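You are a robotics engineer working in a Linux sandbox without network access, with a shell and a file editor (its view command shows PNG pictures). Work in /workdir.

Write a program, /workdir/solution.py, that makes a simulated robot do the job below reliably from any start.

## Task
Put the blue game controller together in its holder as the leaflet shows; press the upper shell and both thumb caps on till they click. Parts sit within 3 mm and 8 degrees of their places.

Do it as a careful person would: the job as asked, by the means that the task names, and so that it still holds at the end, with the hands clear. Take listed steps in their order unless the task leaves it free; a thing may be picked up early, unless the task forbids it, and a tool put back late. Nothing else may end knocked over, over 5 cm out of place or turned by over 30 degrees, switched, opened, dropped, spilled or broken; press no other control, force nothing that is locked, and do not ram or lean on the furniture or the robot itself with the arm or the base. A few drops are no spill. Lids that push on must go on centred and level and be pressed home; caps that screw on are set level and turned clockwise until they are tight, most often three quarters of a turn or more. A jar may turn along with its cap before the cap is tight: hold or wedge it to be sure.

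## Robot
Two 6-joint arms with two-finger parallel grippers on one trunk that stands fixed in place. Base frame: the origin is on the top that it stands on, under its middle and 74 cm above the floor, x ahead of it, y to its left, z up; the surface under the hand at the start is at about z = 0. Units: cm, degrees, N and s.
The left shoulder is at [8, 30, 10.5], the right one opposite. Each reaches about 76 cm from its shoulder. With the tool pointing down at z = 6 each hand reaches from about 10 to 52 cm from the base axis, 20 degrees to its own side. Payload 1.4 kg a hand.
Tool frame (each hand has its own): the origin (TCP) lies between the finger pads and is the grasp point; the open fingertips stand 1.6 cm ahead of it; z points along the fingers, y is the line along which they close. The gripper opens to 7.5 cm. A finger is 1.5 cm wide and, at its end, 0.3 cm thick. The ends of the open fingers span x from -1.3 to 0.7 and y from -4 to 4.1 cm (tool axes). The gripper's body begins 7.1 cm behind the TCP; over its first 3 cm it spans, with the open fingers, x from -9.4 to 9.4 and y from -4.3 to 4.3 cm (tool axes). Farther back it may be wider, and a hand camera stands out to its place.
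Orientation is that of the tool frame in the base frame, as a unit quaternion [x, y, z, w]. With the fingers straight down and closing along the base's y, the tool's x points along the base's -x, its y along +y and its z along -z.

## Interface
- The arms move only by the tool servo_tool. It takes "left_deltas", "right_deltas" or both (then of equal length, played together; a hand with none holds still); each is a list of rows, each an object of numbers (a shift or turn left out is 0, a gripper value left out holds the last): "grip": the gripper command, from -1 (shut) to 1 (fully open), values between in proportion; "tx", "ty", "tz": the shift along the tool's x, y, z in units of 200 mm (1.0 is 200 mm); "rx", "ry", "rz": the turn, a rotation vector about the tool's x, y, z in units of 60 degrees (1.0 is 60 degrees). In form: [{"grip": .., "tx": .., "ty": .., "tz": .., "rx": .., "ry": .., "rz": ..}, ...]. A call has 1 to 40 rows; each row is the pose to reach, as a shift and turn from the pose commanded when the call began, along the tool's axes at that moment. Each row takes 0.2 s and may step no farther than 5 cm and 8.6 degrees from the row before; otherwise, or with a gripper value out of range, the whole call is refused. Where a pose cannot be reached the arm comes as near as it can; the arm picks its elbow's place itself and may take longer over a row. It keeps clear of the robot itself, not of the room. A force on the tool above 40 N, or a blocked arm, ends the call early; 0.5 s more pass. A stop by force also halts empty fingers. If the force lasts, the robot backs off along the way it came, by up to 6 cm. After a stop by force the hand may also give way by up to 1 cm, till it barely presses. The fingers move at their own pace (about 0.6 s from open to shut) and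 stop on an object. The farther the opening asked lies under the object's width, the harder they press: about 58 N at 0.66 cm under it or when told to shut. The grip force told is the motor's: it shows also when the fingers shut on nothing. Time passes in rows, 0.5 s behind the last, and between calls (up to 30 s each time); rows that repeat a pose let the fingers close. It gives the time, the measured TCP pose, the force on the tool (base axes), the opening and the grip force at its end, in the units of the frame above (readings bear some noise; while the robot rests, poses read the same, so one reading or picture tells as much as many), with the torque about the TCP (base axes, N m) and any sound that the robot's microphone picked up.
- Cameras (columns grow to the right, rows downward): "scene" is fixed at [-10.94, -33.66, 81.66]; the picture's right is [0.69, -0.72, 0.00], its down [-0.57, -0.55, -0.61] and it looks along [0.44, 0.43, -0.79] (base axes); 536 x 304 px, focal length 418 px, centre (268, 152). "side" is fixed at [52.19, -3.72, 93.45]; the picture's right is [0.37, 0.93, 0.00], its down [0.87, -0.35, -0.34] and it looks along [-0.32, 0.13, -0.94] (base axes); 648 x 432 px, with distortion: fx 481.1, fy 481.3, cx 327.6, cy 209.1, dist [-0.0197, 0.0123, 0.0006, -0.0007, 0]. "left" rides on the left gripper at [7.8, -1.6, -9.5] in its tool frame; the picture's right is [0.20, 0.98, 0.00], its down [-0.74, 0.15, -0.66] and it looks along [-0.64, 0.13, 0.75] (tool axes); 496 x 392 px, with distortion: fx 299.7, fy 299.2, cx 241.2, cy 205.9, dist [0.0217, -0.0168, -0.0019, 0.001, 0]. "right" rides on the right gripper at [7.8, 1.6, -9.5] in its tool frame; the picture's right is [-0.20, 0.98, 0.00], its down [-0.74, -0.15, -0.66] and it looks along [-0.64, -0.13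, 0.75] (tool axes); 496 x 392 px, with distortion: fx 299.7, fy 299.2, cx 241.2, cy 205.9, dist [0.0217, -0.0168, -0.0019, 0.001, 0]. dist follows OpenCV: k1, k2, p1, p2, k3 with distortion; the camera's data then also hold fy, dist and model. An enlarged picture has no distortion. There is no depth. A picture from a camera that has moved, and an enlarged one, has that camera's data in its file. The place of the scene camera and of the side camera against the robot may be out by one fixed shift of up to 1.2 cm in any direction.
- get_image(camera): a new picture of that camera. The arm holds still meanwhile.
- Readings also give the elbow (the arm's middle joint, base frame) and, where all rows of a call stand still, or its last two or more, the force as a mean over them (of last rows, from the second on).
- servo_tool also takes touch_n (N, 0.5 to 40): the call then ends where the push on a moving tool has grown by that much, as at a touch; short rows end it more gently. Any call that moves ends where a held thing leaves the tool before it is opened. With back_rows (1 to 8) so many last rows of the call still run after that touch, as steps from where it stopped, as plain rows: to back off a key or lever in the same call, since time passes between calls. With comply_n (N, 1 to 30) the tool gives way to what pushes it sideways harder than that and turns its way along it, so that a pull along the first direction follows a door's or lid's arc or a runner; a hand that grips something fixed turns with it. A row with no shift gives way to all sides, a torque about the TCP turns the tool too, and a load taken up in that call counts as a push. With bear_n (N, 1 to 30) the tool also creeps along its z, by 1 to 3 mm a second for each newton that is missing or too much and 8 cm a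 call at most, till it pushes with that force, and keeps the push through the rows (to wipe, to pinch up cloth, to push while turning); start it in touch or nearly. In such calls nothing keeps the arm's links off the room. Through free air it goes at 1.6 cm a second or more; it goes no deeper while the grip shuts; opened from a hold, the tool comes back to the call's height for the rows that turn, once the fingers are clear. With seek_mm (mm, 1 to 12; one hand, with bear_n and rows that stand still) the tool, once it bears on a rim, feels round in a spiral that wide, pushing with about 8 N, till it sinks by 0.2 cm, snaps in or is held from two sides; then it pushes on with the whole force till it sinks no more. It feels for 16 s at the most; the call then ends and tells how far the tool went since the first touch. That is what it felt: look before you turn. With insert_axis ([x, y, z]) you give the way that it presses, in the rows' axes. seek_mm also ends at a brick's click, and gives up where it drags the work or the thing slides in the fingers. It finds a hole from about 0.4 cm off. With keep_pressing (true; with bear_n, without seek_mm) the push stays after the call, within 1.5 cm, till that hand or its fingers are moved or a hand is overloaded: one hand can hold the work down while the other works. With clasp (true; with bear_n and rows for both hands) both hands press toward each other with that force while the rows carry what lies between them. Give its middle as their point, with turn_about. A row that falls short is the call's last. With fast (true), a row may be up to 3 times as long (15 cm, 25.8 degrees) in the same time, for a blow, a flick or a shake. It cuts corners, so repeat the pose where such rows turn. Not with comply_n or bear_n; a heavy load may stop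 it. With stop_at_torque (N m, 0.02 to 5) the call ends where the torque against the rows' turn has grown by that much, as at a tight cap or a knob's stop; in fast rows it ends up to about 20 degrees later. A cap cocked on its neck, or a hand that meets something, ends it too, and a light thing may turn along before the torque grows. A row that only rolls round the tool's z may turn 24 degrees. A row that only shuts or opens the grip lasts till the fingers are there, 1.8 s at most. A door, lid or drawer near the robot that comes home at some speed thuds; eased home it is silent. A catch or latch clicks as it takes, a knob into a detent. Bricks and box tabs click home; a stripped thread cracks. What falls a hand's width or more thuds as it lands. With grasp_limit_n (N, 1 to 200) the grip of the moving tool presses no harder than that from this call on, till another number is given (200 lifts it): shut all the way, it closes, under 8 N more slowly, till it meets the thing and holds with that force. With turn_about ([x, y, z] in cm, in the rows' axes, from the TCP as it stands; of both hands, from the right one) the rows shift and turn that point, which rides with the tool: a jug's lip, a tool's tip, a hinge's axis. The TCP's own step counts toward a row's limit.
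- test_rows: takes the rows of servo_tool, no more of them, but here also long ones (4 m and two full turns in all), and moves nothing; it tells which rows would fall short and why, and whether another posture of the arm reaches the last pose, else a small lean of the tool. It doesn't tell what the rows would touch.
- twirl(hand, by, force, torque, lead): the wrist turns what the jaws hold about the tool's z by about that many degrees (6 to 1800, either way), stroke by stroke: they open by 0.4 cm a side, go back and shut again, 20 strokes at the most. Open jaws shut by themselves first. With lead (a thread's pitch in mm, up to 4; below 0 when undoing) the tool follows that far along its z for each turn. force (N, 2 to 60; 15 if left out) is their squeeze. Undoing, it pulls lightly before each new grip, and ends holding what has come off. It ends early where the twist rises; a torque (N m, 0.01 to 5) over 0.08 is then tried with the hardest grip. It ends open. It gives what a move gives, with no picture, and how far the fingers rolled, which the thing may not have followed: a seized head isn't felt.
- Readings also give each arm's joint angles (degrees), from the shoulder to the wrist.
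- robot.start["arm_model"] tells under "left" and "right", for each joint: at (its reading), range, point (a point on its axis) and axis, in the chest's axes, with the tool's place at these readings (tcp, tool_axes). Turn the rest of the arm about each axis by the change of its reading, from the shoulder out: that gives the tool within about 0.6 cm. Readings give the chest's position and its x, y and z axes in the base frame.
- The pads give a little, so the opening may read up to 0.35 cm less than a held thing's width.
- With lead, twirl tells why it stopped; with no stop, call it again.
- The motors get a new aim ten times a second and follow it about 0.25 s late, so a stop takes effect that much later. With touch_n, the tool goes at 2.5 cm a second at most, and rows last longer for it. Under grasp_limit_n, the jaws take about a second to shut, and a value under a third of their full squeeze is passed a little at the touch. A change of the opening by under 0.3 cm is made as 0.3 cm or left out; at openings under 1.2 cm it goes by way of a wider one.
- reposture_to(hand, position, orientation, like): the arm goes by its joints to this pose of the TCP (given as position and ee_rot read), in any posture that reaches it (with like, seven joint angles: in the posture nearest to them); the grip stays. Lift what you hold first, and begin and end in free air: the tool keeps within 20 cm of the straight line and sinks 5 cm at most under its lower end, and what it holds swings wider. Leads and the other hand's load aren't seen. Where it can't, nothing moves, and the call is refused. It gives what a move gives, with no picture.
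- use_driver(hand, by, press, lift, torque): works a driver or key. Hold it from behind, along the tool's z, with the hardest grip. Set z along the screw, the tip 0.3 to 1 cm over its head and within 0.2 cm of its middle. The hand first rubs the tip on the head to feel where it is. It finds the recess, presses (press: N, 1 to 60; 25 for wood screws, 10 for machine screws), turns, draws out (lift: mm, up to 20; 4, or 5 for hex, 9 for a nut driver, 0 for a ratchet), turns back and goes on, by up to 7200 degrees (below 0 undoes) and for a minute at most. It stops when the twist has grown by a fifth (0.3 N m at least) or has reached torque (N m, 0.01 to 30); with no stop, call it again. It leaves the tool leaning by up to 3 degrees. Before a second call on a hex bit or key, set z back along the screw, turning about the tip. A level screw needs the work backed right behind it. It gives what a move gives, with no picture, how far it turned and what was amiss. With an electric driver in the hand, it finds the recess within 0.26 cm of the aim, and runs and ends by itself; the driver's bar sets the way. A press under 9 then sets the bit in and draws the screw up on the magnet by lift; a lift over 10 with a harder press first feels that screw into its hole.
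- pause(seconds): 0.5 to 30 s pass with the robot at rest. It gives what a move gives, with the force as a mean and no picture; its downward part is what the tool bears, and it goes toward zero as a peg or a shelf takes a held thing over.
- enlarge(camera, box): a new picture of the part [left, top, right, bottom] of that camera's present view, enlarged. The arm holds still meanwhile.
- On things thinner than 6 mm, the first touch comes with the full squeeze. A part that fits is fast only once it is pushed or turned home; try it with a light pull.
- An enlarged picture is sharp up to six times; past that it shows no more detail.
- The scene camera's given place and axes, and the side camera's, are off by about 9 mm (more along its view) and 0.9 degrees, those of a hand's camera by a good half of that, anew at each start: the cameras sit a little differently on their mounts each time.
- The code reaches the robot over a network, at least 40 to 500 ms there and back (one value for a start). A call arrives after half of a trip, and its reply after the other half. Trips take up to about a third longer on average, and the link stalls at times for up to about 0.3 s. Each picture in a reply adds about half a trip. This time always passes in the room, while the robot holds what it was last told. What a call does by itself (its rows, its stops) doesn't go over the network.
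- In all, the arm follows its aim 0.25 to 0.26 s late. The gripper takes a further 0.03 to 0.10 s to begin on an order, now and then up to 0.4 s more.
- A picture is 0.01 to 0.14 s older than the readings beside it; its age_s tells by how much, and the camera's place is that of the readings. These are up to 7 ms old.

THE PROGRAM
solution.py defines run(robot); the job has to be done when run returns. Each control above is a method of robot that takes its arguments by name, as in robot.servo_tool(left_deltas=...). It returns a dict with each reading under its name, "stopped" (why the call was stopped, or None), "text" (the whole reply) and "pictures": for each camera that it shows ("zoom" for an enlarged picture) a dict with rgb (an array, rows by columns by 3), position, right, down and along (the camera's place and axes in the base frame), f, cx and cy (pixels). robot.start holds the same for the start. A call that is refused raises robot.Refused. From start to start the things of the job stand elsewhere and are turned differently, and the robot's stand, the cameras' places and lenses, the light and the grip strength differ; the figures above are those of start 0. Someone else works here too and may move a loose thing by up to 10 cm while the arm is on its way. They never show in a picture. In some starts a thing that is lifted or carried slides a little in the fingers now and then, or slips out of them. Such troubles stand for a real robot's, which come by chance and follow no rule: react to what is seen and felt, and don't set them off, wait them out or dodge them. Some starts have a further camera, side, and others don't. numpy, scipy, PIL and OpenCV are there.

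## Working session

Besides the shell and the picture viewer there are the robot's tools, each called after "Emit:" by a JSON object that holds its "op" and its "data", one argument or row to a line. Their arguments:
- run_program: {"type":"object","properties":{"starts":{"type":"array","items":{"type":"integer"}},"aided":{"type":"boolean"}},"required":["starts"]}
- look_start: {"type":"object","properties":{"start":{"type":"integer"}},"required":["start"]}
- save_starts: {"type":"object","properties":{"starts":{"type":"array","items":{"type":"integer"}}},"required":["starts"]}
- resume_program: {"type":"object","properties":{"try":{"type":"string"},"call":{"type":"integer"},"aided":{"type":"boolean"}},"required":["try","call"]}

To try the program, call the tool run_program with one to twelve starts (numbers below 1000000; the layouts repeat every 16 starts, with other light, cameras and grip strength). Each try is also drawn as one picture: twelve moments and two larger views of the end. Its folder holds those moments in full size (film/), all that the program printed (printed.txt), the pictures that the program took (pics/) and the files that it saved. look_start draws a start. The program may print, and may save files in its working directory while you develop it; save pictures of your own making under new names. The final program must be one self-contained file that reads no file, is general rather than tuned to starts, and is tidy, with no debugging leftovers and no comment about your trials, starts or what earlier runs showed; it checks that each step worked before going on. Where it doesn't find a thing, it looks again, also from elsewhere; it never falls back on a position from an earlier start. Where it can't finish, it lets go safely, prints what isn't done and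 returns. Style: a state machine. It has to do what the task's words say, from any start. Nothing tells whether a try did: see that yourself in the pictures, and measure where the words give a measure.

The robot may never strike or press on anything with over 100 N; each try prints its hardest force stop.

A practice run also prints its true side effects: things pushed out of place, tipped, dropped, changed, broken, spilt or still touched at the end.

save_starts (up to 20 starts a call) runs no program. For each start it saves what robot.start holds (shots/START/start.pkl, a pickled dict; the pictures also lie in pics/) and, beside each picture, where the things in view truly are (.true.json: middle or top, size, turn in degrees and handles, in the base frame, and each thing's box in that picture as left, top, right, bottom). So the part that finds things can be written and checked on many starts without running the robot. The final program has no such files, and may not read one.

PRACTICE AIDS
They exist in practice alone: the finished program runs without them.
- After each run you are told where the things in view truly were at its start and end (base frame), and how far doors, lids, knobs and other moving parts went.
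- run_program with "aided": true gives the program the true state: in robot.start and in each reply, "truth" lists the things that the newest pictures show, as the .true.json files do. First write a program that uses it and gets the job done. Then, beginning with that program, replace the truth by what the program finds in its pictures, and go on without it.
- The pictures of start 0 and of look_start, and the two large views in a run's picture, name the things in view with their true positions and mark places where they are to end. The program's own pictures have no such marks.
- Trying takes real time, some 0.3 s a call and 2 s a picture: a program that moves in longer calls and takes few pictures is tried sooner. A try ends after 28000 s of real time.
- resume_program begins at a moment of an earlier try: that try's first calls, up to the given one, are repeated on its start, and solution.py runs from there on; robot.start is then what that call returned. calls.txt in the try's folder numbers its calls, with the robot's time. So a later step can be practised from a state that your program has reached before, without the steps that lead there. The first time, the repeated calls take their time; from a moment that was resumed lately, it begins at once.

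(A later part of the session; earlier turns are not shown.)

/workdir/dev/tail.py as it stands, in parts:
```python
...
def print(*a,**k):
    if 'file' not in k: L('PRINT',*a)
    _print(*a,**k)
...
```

View /tmp/m.png

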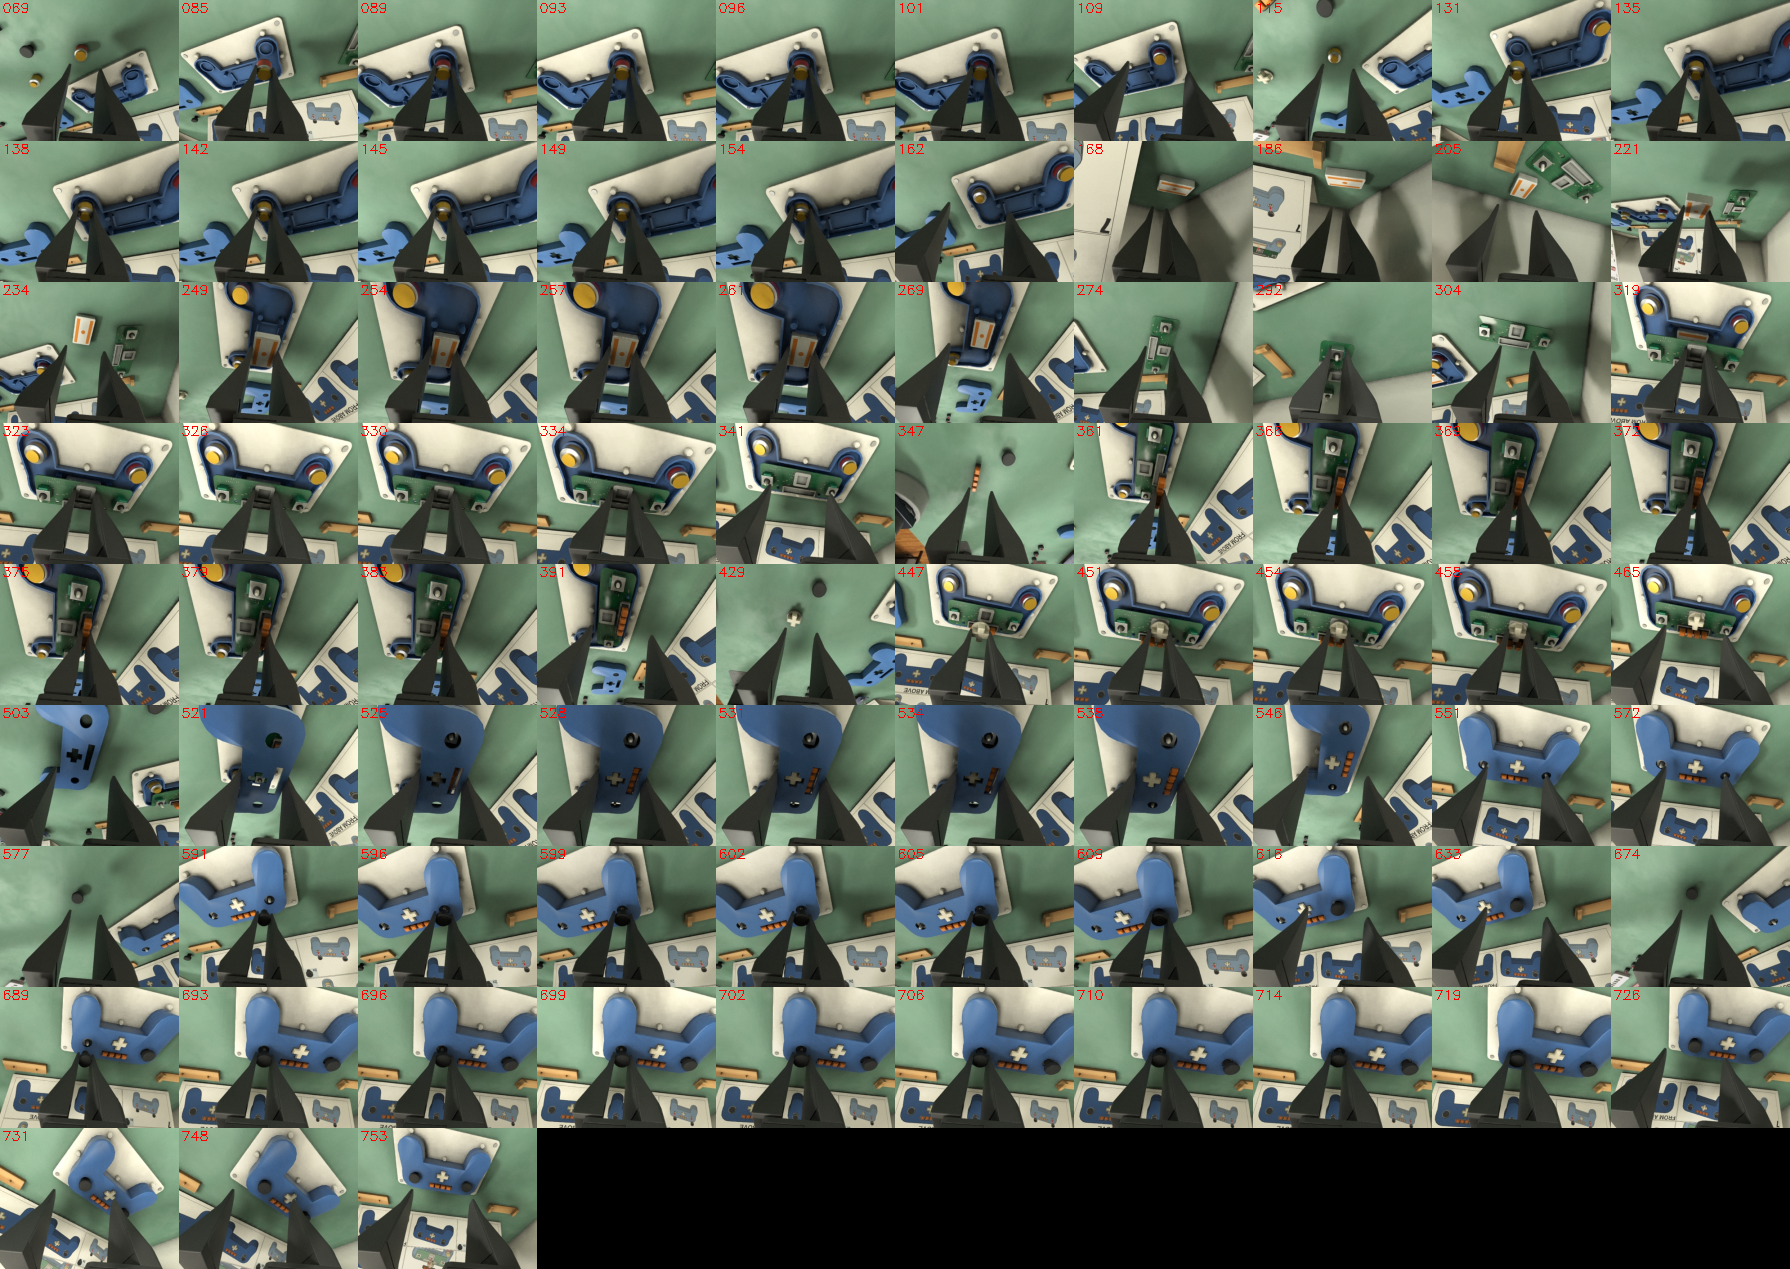

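```bash
cd /workdir; D=runs/061_start159/pics; ls $D | grep -E "^(15[0-9]|16[0-5]|34[12]|46[56])_.*png" | tr '\n' ' '; python3 - <<'E'
import cv2,numpy as np
D='/workdir/runs/061_start159/pics/'
ims=[]
for f in ('146_zoom','150_zoom','155_zoom','163_zoom'):
    im=cv2.imread(D+f+'.png'); 
    if im is None: continue
    ims.append(cv2.resize(im,(450,356)))
for f in ('319_left','341_left','447_left','465_left'):
    im=cv2.imread(D+f+'.png')[10:160,30:220]; ims.append(cv2.resize(im,(450,356),interpolation=cv2.INTER_CUBIC))
cols=4; ims+=[ims[0]*0]*(-len(ims)%cols)
cv2.imwrite('/tmp/m.png',np.vstack([np.hstack(ims[i:i+cols]) for i in range(0,len(ims),cols)]))
E
```

```text
150_zoom.png 154_left.png 155_zoom.png 162_left.png 163_zoom.png 341_left.png 342_zoom.png 465_left.png 466_zoom.png 
```

View /tmp/m.png

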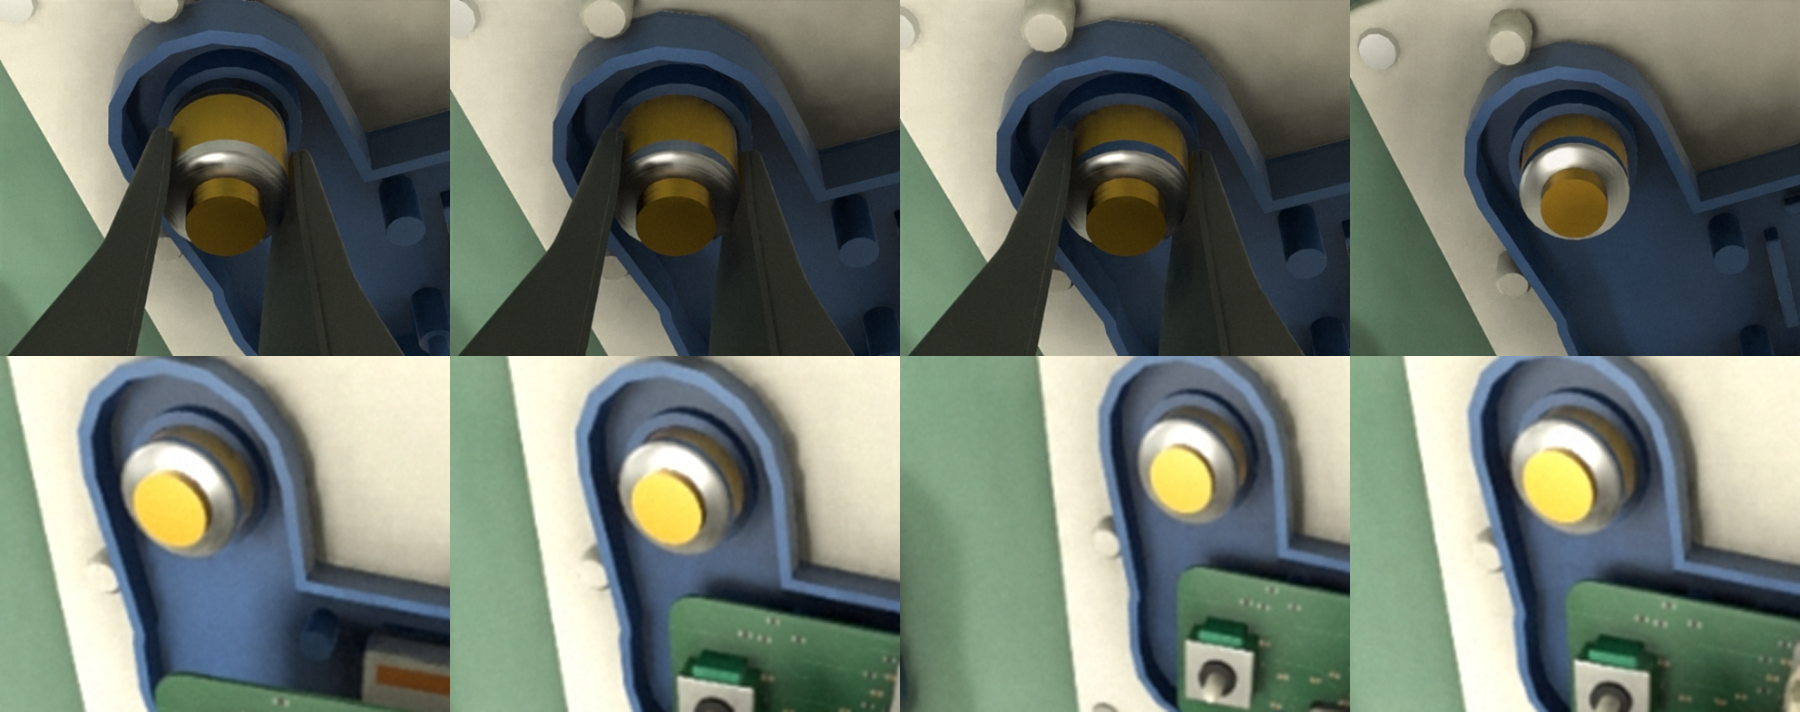

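```bash
cd /workdir; python3 - <<'E'
import glob,cv2,numpy as np
fs=sorted(glob.glob('/workdir/runs/061_start156/pics/*_left.png'))
ims=[]
for f in fs[40:]:
    im=cv2.resize(cv2.imread(f),None,fx=0.36,fy=0.36,interpolation=cv2.INTER_AREA)
    cv2.putText(im,f.split('/')[-1][:3],(2,12),0,0.45,(0,0,255),1); ims.append(im)
cols=10; ims=ims[:60]; ims+=[ims[0]*0]*(-len(ims)%cols)
cv2.imwrite('/tmp/m.png',np.vstack([np.hstack(ims[i:i+cols]) for i in range(0,len(ims),cols)]))
E
```

```text
(no output)
```

View /tmp/m.png

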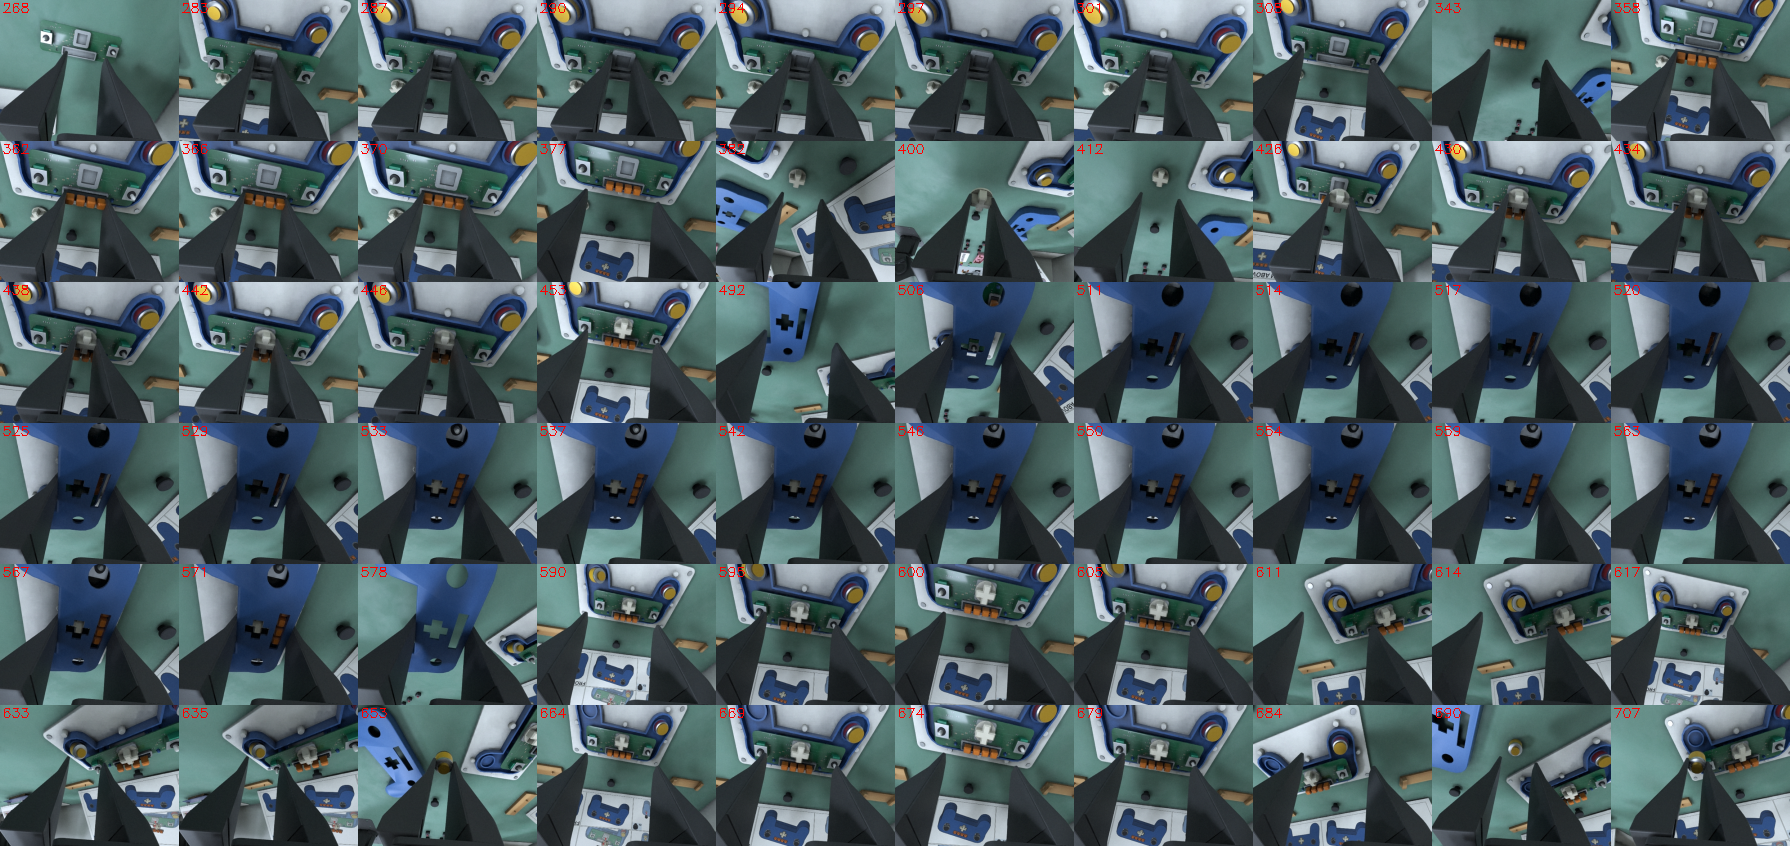

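```bash
cd /workdir; python3 - <<'E'
import cv2,numpy as np
D='/workdir/runs/061_start156/pics/'
ims=[]
for f in ('453_left','506_left','511_left','520_left','525_left','529_left','533_left','612_zoom'):
    im=cv2.imread(D+f+'.png'); 
    if im is None: print('no',f); continue
    im=(255*(im/255)**0.6).astype('u1'); cv2.putText(im,f,(2,12),0,0.45,(0,0,255),1)
    ims.append(im)
cols=4; ims+=[ims[0]*0]*(-len(ims)%cols)
cv2.imwrite('/tmp/m.png',np.vstack([np.hstack(ims[i:i+cols]) for i in range(0,len(ims),cols)]))
E
sed -n '500,535p' runs/061_start156/calls.txt | tr '\n' ';'; grep -n "== .* upper shell" runs/063_start156/log.txt
```

```text
500 629.2 s get_image;501 629.6 s enlarge;502 637.5 s servo_tool;503 639.0 s servo_tool;504 639.2 s get_image;505 639.6 s enlarge;506 646.7 s servo_tool;507 648.3 s servo_tool;508 648.5 s get_image;509 648.8 s enlarge;510 655.5 s servo_tool;511 657.1 s servo_tool;512 657.3 s get_image;513 657.7 s enlarge;514 664.9 s servo_tool;515 666.5 s servo_tool;516 666.7 s get_image;517 667.0 s enlarge;518 674.2 s servo_tool;519 675.7 s servo_tool;520 676.0 s get_image;521 676.4 s enlarge;522 684.0 s servo_tool;523 685.5 s servo_tool;524 685.7 s get_image;525 686.0 s enlarge;526 693.5 s servo_tool;527 695.4 s servo_tool;528 697.6 s servo_tool;529 698.6 s servo_tool;530 698.8 s get_image;531 699.2 s enlarge;532 701.0 s servo_tool;533 701.9 s servo_tool;534 702.9 s servo_tool;535 704.6 s servo_tool;309:[414 461s] == plan upper shell (t 0)
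311:[414 461s] == approach upper shell (t 0)
314:[421 468s] == come_down upper shell (t 0)
318:[428 472s] == grasp upper shell (t 484)
320:[431 477s] == set_aside upper shell (t 488)
322:[442 494s] == plan upper shell (t 502)
324:[442 494s] == approach upper shell (t 502)
327:[449 501s] == come_down upper shell (t 0)
331:[456 505s] == grasp upper shell (t 518)
333:[459 509s] == carry upper shell (t 522)
338:[463 519s] == insert upper shell (t 0)
354:[480 562s] == release upper shell (t 0)
355:[484 573s] == inspect upper shell (t 558)
359:[487 576s] == press upper shell (t 0)
363:[506 606s] == inspect upper shell (t 590)
367:[509 610s] == next_part upper shell (t 0)Traceback (most recent call last):
  File "<stdin>", line 10, in <module>
    return _nx.concatenate(arrs, 1, dtype=dtype, casting=casting)
           ~~~~~~~~~~~~~~~^^^^^^^^^^^^^^^^^^^^^^^^^^^^^^^^^^^^^^^
ValueError: all the input array dimensions except for the concatenation axis must match exactly, but along dimension 0, the array at index 0 has size 392 and the array at index 3 has size 388
```

View /tmp/m.png

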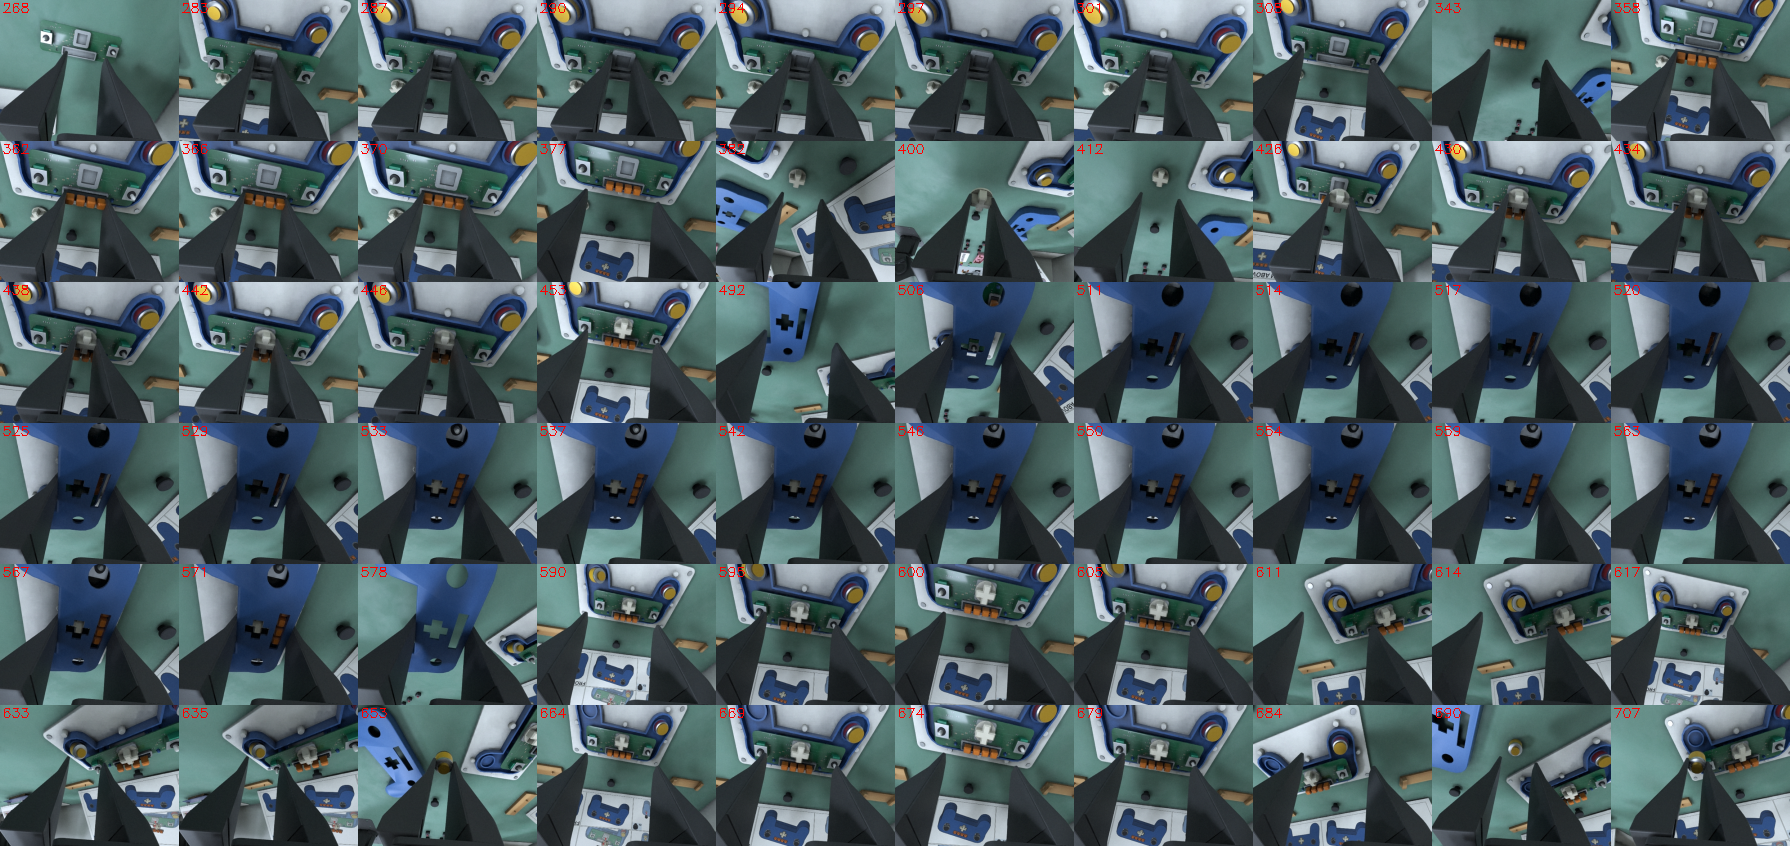

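```bash
cd /workdir; python3 - <<'E'
import cv2,numpy as np
D='/workdir/runs/061_start156/pics/'
ims=[]
for f in ('453_left','506_left','511_left','520_left','525_left','529_left','533_left','612_zoom'):
    im=cv2.imread(D+f+'.png'); 
    if im is None: print('no',f); continue
    im=cv2.resize((255*(im/255)**0.6).astype('u1'),(496,392)); cv2.putText(im,f,(2,12),0,0.45,(0,0,255),1)
    ims.append(im)
cols=4; ims+=[ims[0]*0]*(-len(ims)%cols)
cv2.imwrite('/tmp/m.png',np.vstack([np.hstack(ims[i:i+cols]) for i in range(0,len(ims),cols)]))
E
./lgc 063_start156 459 486 220 | grep -v "head pan"| head -30; sed -n 1,119p src/c_models.py
```

```text
[459 509s] == carry upper shell (t 522)
[463 516s] #208 fit_held upper shell score 0.53 n 829 at [36.42 11.24 6.28] yaw -90.1 tilt 0.5 moved [-0. 0. 0.02 0.1 0.46 0.03] 
[463 517s] #209 anchor_at_guides assembly score 0.49 n 309 at [35.99 11.75 -0.25] yaw -89.5 tilt 0.5 moved [-0.42 0.41 -0.25 0.01 -0.46 0.38] 
[463 519s] #210 anchor_at_guides assembly score 0.74 n 375 at [35.97 12.55 -0.25] yaw -89.4 tilt 0.4 moved [-0.1 0.64 -0.25 -0.02 -0.44 0.5 ] 
[463 519s] miss [ 0.49 -1.32 4.72 -0.23 0.84 -0.77] F [-1.9 1.2 -1.5] grip [ 0.06 -0.01 0.21 -0.45 0.23 0.1 ]
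[463 519s] == insert upper shell (t 0)
[467 527s] #211 fit_held upper shell score 0.64 n 833 at [36.34 11.38 2.59] yaw -89.8 tilt 0.4 moved [ 0.01 -0.02 -0.02 -0.03 -0.26 -0. ] 
[467 529s] #212 anchor_at_guides assembly score 0.62 n 288 at [36.44 11.22 -0.06] yaw -90.3 tilt 0.2 moved [ 0.03 -0.12 -0.06 0.22 -0.07 -0.42] 
[467 529s] miss [-0.09 0.17 0.84 0.02 -0.25 0.51] F [ 0.1 0.3 -0.6] grip [ 0.08 -0.01 0.19 -0.18 0.2 0.09]
[470 535s] #213 fit_held upper shell score 0.64 n 827 at [36.37 11.46 2.68] yaw -89.8 tilt 0.5 moved [ 0. -0. -0. 0.03 -0.06 0.03] 
[470 537s] #214 anchor_at_guides assembly score 0.66 n 289 at [36.37 11.35 -0.02] yaw -90.1 tilt 0.1 moved [-0.03 0.01 -0.02 0.09 -0.05 -0.28] 
[470 537s] miss [-0. 0.12 0.89 -0.05 -0.41 0.32] F [-1.1 0.7 -1.9] grip [ 0.08 -0. 0.19 -0.12 0.23 0.12]
[473 543s] #215 fit_held upper shell score 0.64 n 828 at [36.49 11.35 2.87] yaw -89.9 tilt 0.5 moved [-0. 0. 0. 0.02 -0.05 0.01] 
[473 544s] #216 anchor_at_guides assembly score 0.67 n 319 at [36.37 11.3 0.01] yaw -89.8 tilt 0.0 moved [-0.04 -0.04 0.01 -0.01 0.02 0.07] 
[473 544s] miss [ 0.12 0.05 1.06 -0.19 -0.47 -0.15] F [-1.5 1.5 -1.1] grip [ 0.08 -0.01 0.19 -0.07 0.25 0.13]
[476 550s] #217 fit_held upper shell score 0.64 n 828 at [36.53 11.4 2.83] yaw -90.0 tilt 0.1 moved [-0. 0. 0. 0.02 0.07 0. ] 
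[476 551s] #218 anchor_at_guides assembly score 0.69 n 320 at [36.42 11.38 -0.02] yaw -89.8 tilt 0.1 moved [ 0.01 0.04 -0.02 0.06 0.03 0.02] 
[476 551s] miss [ 0.12 0.02 1.04 0.03 -0.04 -0.16] F [-2.7 1.2 -1.5] grip [ 0.07 -0.01 0.19 -0.14 0.27 0.13]
[480 561s] #219 fit_held upper shell score 0.66 n 645 at [36.55 11.29 1.86] yaw -90.0 tilt 0.6 moved [-0.01 0.01 0.03 -0.07 0.84 -0.09] 
[480 562s] #220 anchor_at_guides assembly score 0.62 n 398 at [36.52 11.33 0.01] yaw -89.6 tilt 0.9 moved [ 0.11 -0.01 0.01 0. 0.93 0.25] 
[480 562s] miss [-0. -0.04 0.04 -0.29 -0.36 -0.42] F [0.5 0. 2.4] grip [ 0.06 -0.01 0.22 -0.98 0.2 0.05]
[480 562s] == release upper shell (t 0)
[484 573s] == inspect upper shell (t 558)
# ---------------------------------------------------------------- the things of the job
# The holder's frame lies on the table under the lower shell: x runs along the controller
# to the robot's right, y away from the robot.  A part's frame lies in its underside.

TABLE, BLACK, GREY, WHITE = (85, 125, 100), (42, 42, 44), (165, 165, 165), (205, 205, 200)
BLUE, DEEP_BLUE, ORANGE = (55, 100, 170), (42, 78, 135), (225, 120, 40)

HALF_OUTLINE = np.array([(3.77, -0.97), (4.07, -2.81), (4.33, -3.53), (4.85, -4.10), (5.56, -4.42), (6.33, -4.44),
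                         (7.05, -4.16), (7.59, -3.65), (7.91, -2.97), (7.94, -2.23), (7.46, 0.83), (7.50, 2.36),
                         (7.32, 3.27), (6.85, 3.97), (6.14, 4.45), (5.30, 4.62)])
OUTLINE = np.vstack([HALF_OUTLINE, HALF_OUTLINE[::-1] * (-1, 1)])
PLATE_TOP, FLOOR, RIM, POST_TOP, LEAFLET_SETBACK = 0.6, 0.9, 1.81, 2.1, 17.15


def leaflet_mesh():
    """The leaflet's sheet, which leans back from the middle of its lower edge."""
    return joined([(Mesh().prism(WHITE, oblong(42, 28.6, 0, 14.3), -0.3, 0), pose((0, 0, 0.1), turn((68, 0, 0))))])


def plate_mesh():
    mesh = Mesh().prism((200, 200, 195), oblong(18.92, 12.33, radius=0.77), 0, PLATE_TOP)
    pins = [(0, 5.07), (0, -1.42)]
    for side in (1, -1):
        pins += [(side * 4.49, 5.07), (side * 8.05, -0.06), (side * 6.24, -4.89)]
        for y in (5.4, -5.38):
            mesh.patch((150, 150, 150), circle(0.4, side * 8.7, y, 12), PLATE_TOP)
    for x, y in pins:
        mesh.loft((200, 200, 195), (circle(0.4, x, y, 10), PLATE_TOP), (circle(0.32, x, y, 10), 1.42))
    return mesh


def lower_shell_mesh():
    foot, inner = inset(OUTLINE, 0.045), inset(OUTLINE, 0.23)
    mesh = Mesh().loft(BLUE, (foot, PLATE_TOP), (OUTLINE, RIM), (inner, RIM), (inner, FLOOR, DEEP_BLUE))
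    for side in (1, -1):
        ring, well = circle(1.24, side * 5.92, -2.36), circle(1.033, side * 5.92, -2.36)
        mesh.loft(BLUE, (ring, FLOOR), (ring, 1.515), (well, 1.515), (well, FLOOR + 0.01, DEEP_BLUE))
        mesh.prism(BLUE, oblong(4.37, 0.22, 0, 1.8 + side * 1.67), FLOOR, 1.25)
        mesh.prism(BLUE, oblong(0.22, 2.3, side * 2.6, 1.8), FLOOR, 1.25)
        for y in (0.33, 3.43):
            mesh.prism(BLUE, circle(0.35, side * 3.5, y, 12), FLOOR, POST_TOP)
        mesh.prism(BLUE, circle(0.187, side * 3.5, 3.43, 10), POST_TOP, 2.7)
    return mesh


def motor_mesh(band, weight):
    body = circle(0.99, corners=28)
    mesh = Mesh().loft((60, 70, 70), (body, 0), (body, 0.23, band), (body, 1.47, (115, 150, 135)),
                       (body, 1.73, (170, 170, 175)))
    return mesh.prism((150, 110, 25), circle(weight, corners=28), 1.885, 2.3)


def battery_mesh():
    mesh = Mesh().prism(WHITE, oblong(4.8, 3.02, radius=0.185), 0, 1.0)
    for y in (1.0, -1.0):
        mesh.patch(ORANGE, oblong(4.2, 0.5, 0, y), 1.0)
    return mesh.patch(ORANGE, circle(0.33, corners=12), 1.0)


def board_mesh():
    mesh = Mesh().prism((30, 85, 45), oblong(12.4, 4.4, radius=0.57), 0, 0.16)
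    for outer, inner in ((oblong(2.395, 2.395, 0, -0.8, 0.29), oblong(1.477, 1.477, 0, -0.8, 0.01)),
                         (oblong(5.49, 1.39, 0, 1.448, 0.2), oblong(5.075, 0.98, 0, 1.448, 0.01))):
        mesh.loft(GREY, (outer, 0.16), (outer, 0.58), (inner, 0.58), (inner, 0.255, (125, 125, 125)))
    for x in (5.0, -5.0):
        box, stick = oblong(1.58, 1.58, x), circle(0.21, x, 0, 10)
        mesh.loft((80, 100, 85), (box, 0.16), (box, 1.067, GREY))
        mesh.prism(BLACK, circle(0.44, x, 0, 12), 1.067, 1.29)
        mesh.loft(WHITE, (stick, 1.29), (stick, 1.95), (circle(0.12, x, 0, 10), 2.09))
    return mesh


def key_row_mesh():
    strip = oblong(5.0, 0.9)
    mesh = Mesh().loft((75, 75, 78), (strip, 0), (strip, 0.52, (50, 50, 52)))
    for x in 1.157 * np.arange(-1.5, 2):
        key, crown = oblong(0.92, 0.835, x, 0, 0.145), oblong(0.6, 0.52, x, 0, 0.08)
        mesh.loft((255, 140, 40), (key, 0.52), (key, 1.48), (crown, 1.7, (220, 120, 38)))
    return mesh


def cross_key_mesh():
    side, disc, arms = (185, 182, 150), circle(1.25, corners=24), cross(2.21, 0.806)
    mesh = Mesh().prism(side, oblong(1.4, 1.4), 0, 0.3).loft(side, (disc, 0.3), (disc, 0.51, (160, 157, 130)))
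    return mesh.loft(side, (arms, 0.51), (arms, 1.51, (175, 172, 142)), (inset(arms, 0.126), 1.7, (190, 187, 155)))


def upper_shell_mesh():
    top, dark = 1.83, (22, 34, 50)
    mesh = Mesh().loft((65, 110, 185), (OUTLINE, 0), (OUTLINE, top), kind=PIERCED)
    for hole in (circle(0.77, 5.0, 1.86), circle(0.77, -5.0, 1.86), cross(2.37, 0.97, 0, 1.07),
                 oblong(4.52, 0.93, 0, 3.295)):
        mesh.patch(dark, hole, top, MOUTH).patch(dark, hole, top - 0.25, MOUTH)
    return mesh


def cap_mesh():
    stem, head, crown = (circle(radius, corners=24) for radius in (0.58, 1.0, 0.88))
    return Mesh().loft(BLACK, (stem, 0), (stem, 1.04), (head, 1.04), (head, 1.565, (50, 50, 52)),
                       (crown, 1.7, (56, 56, 58)))


def finger_mesh(opening):
    """Both fingers in the tool frame: wedges whose straight edge faces the hand camera."""
    mesh = Mesh()
    for side in (1, -1):
        rings = []
        for z, back, thickness in ((-7.5, -6.4, 2.38), (-4.78, -6.4, 2.38), (-2.67, -4.36, 1.47),
                                   (-0.86, -2.86, 0.71), (1.6, -0.44, 0.26)):
            front, inner = 0.7 - 0.014 * (1.6 - z), 0.054 * (1.6 - z) - 0.05
            middle = side * (opening + thickness + inner) / 2
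            rings.append((oblong(front - back, thickness - inner, (front + back) / 2, middle), z))
        mesh.loft(BLACK, *rings)
    return mesh


PLATE, LOWER_SHELL = plate_mesh(), lower_shell_mesh()
```

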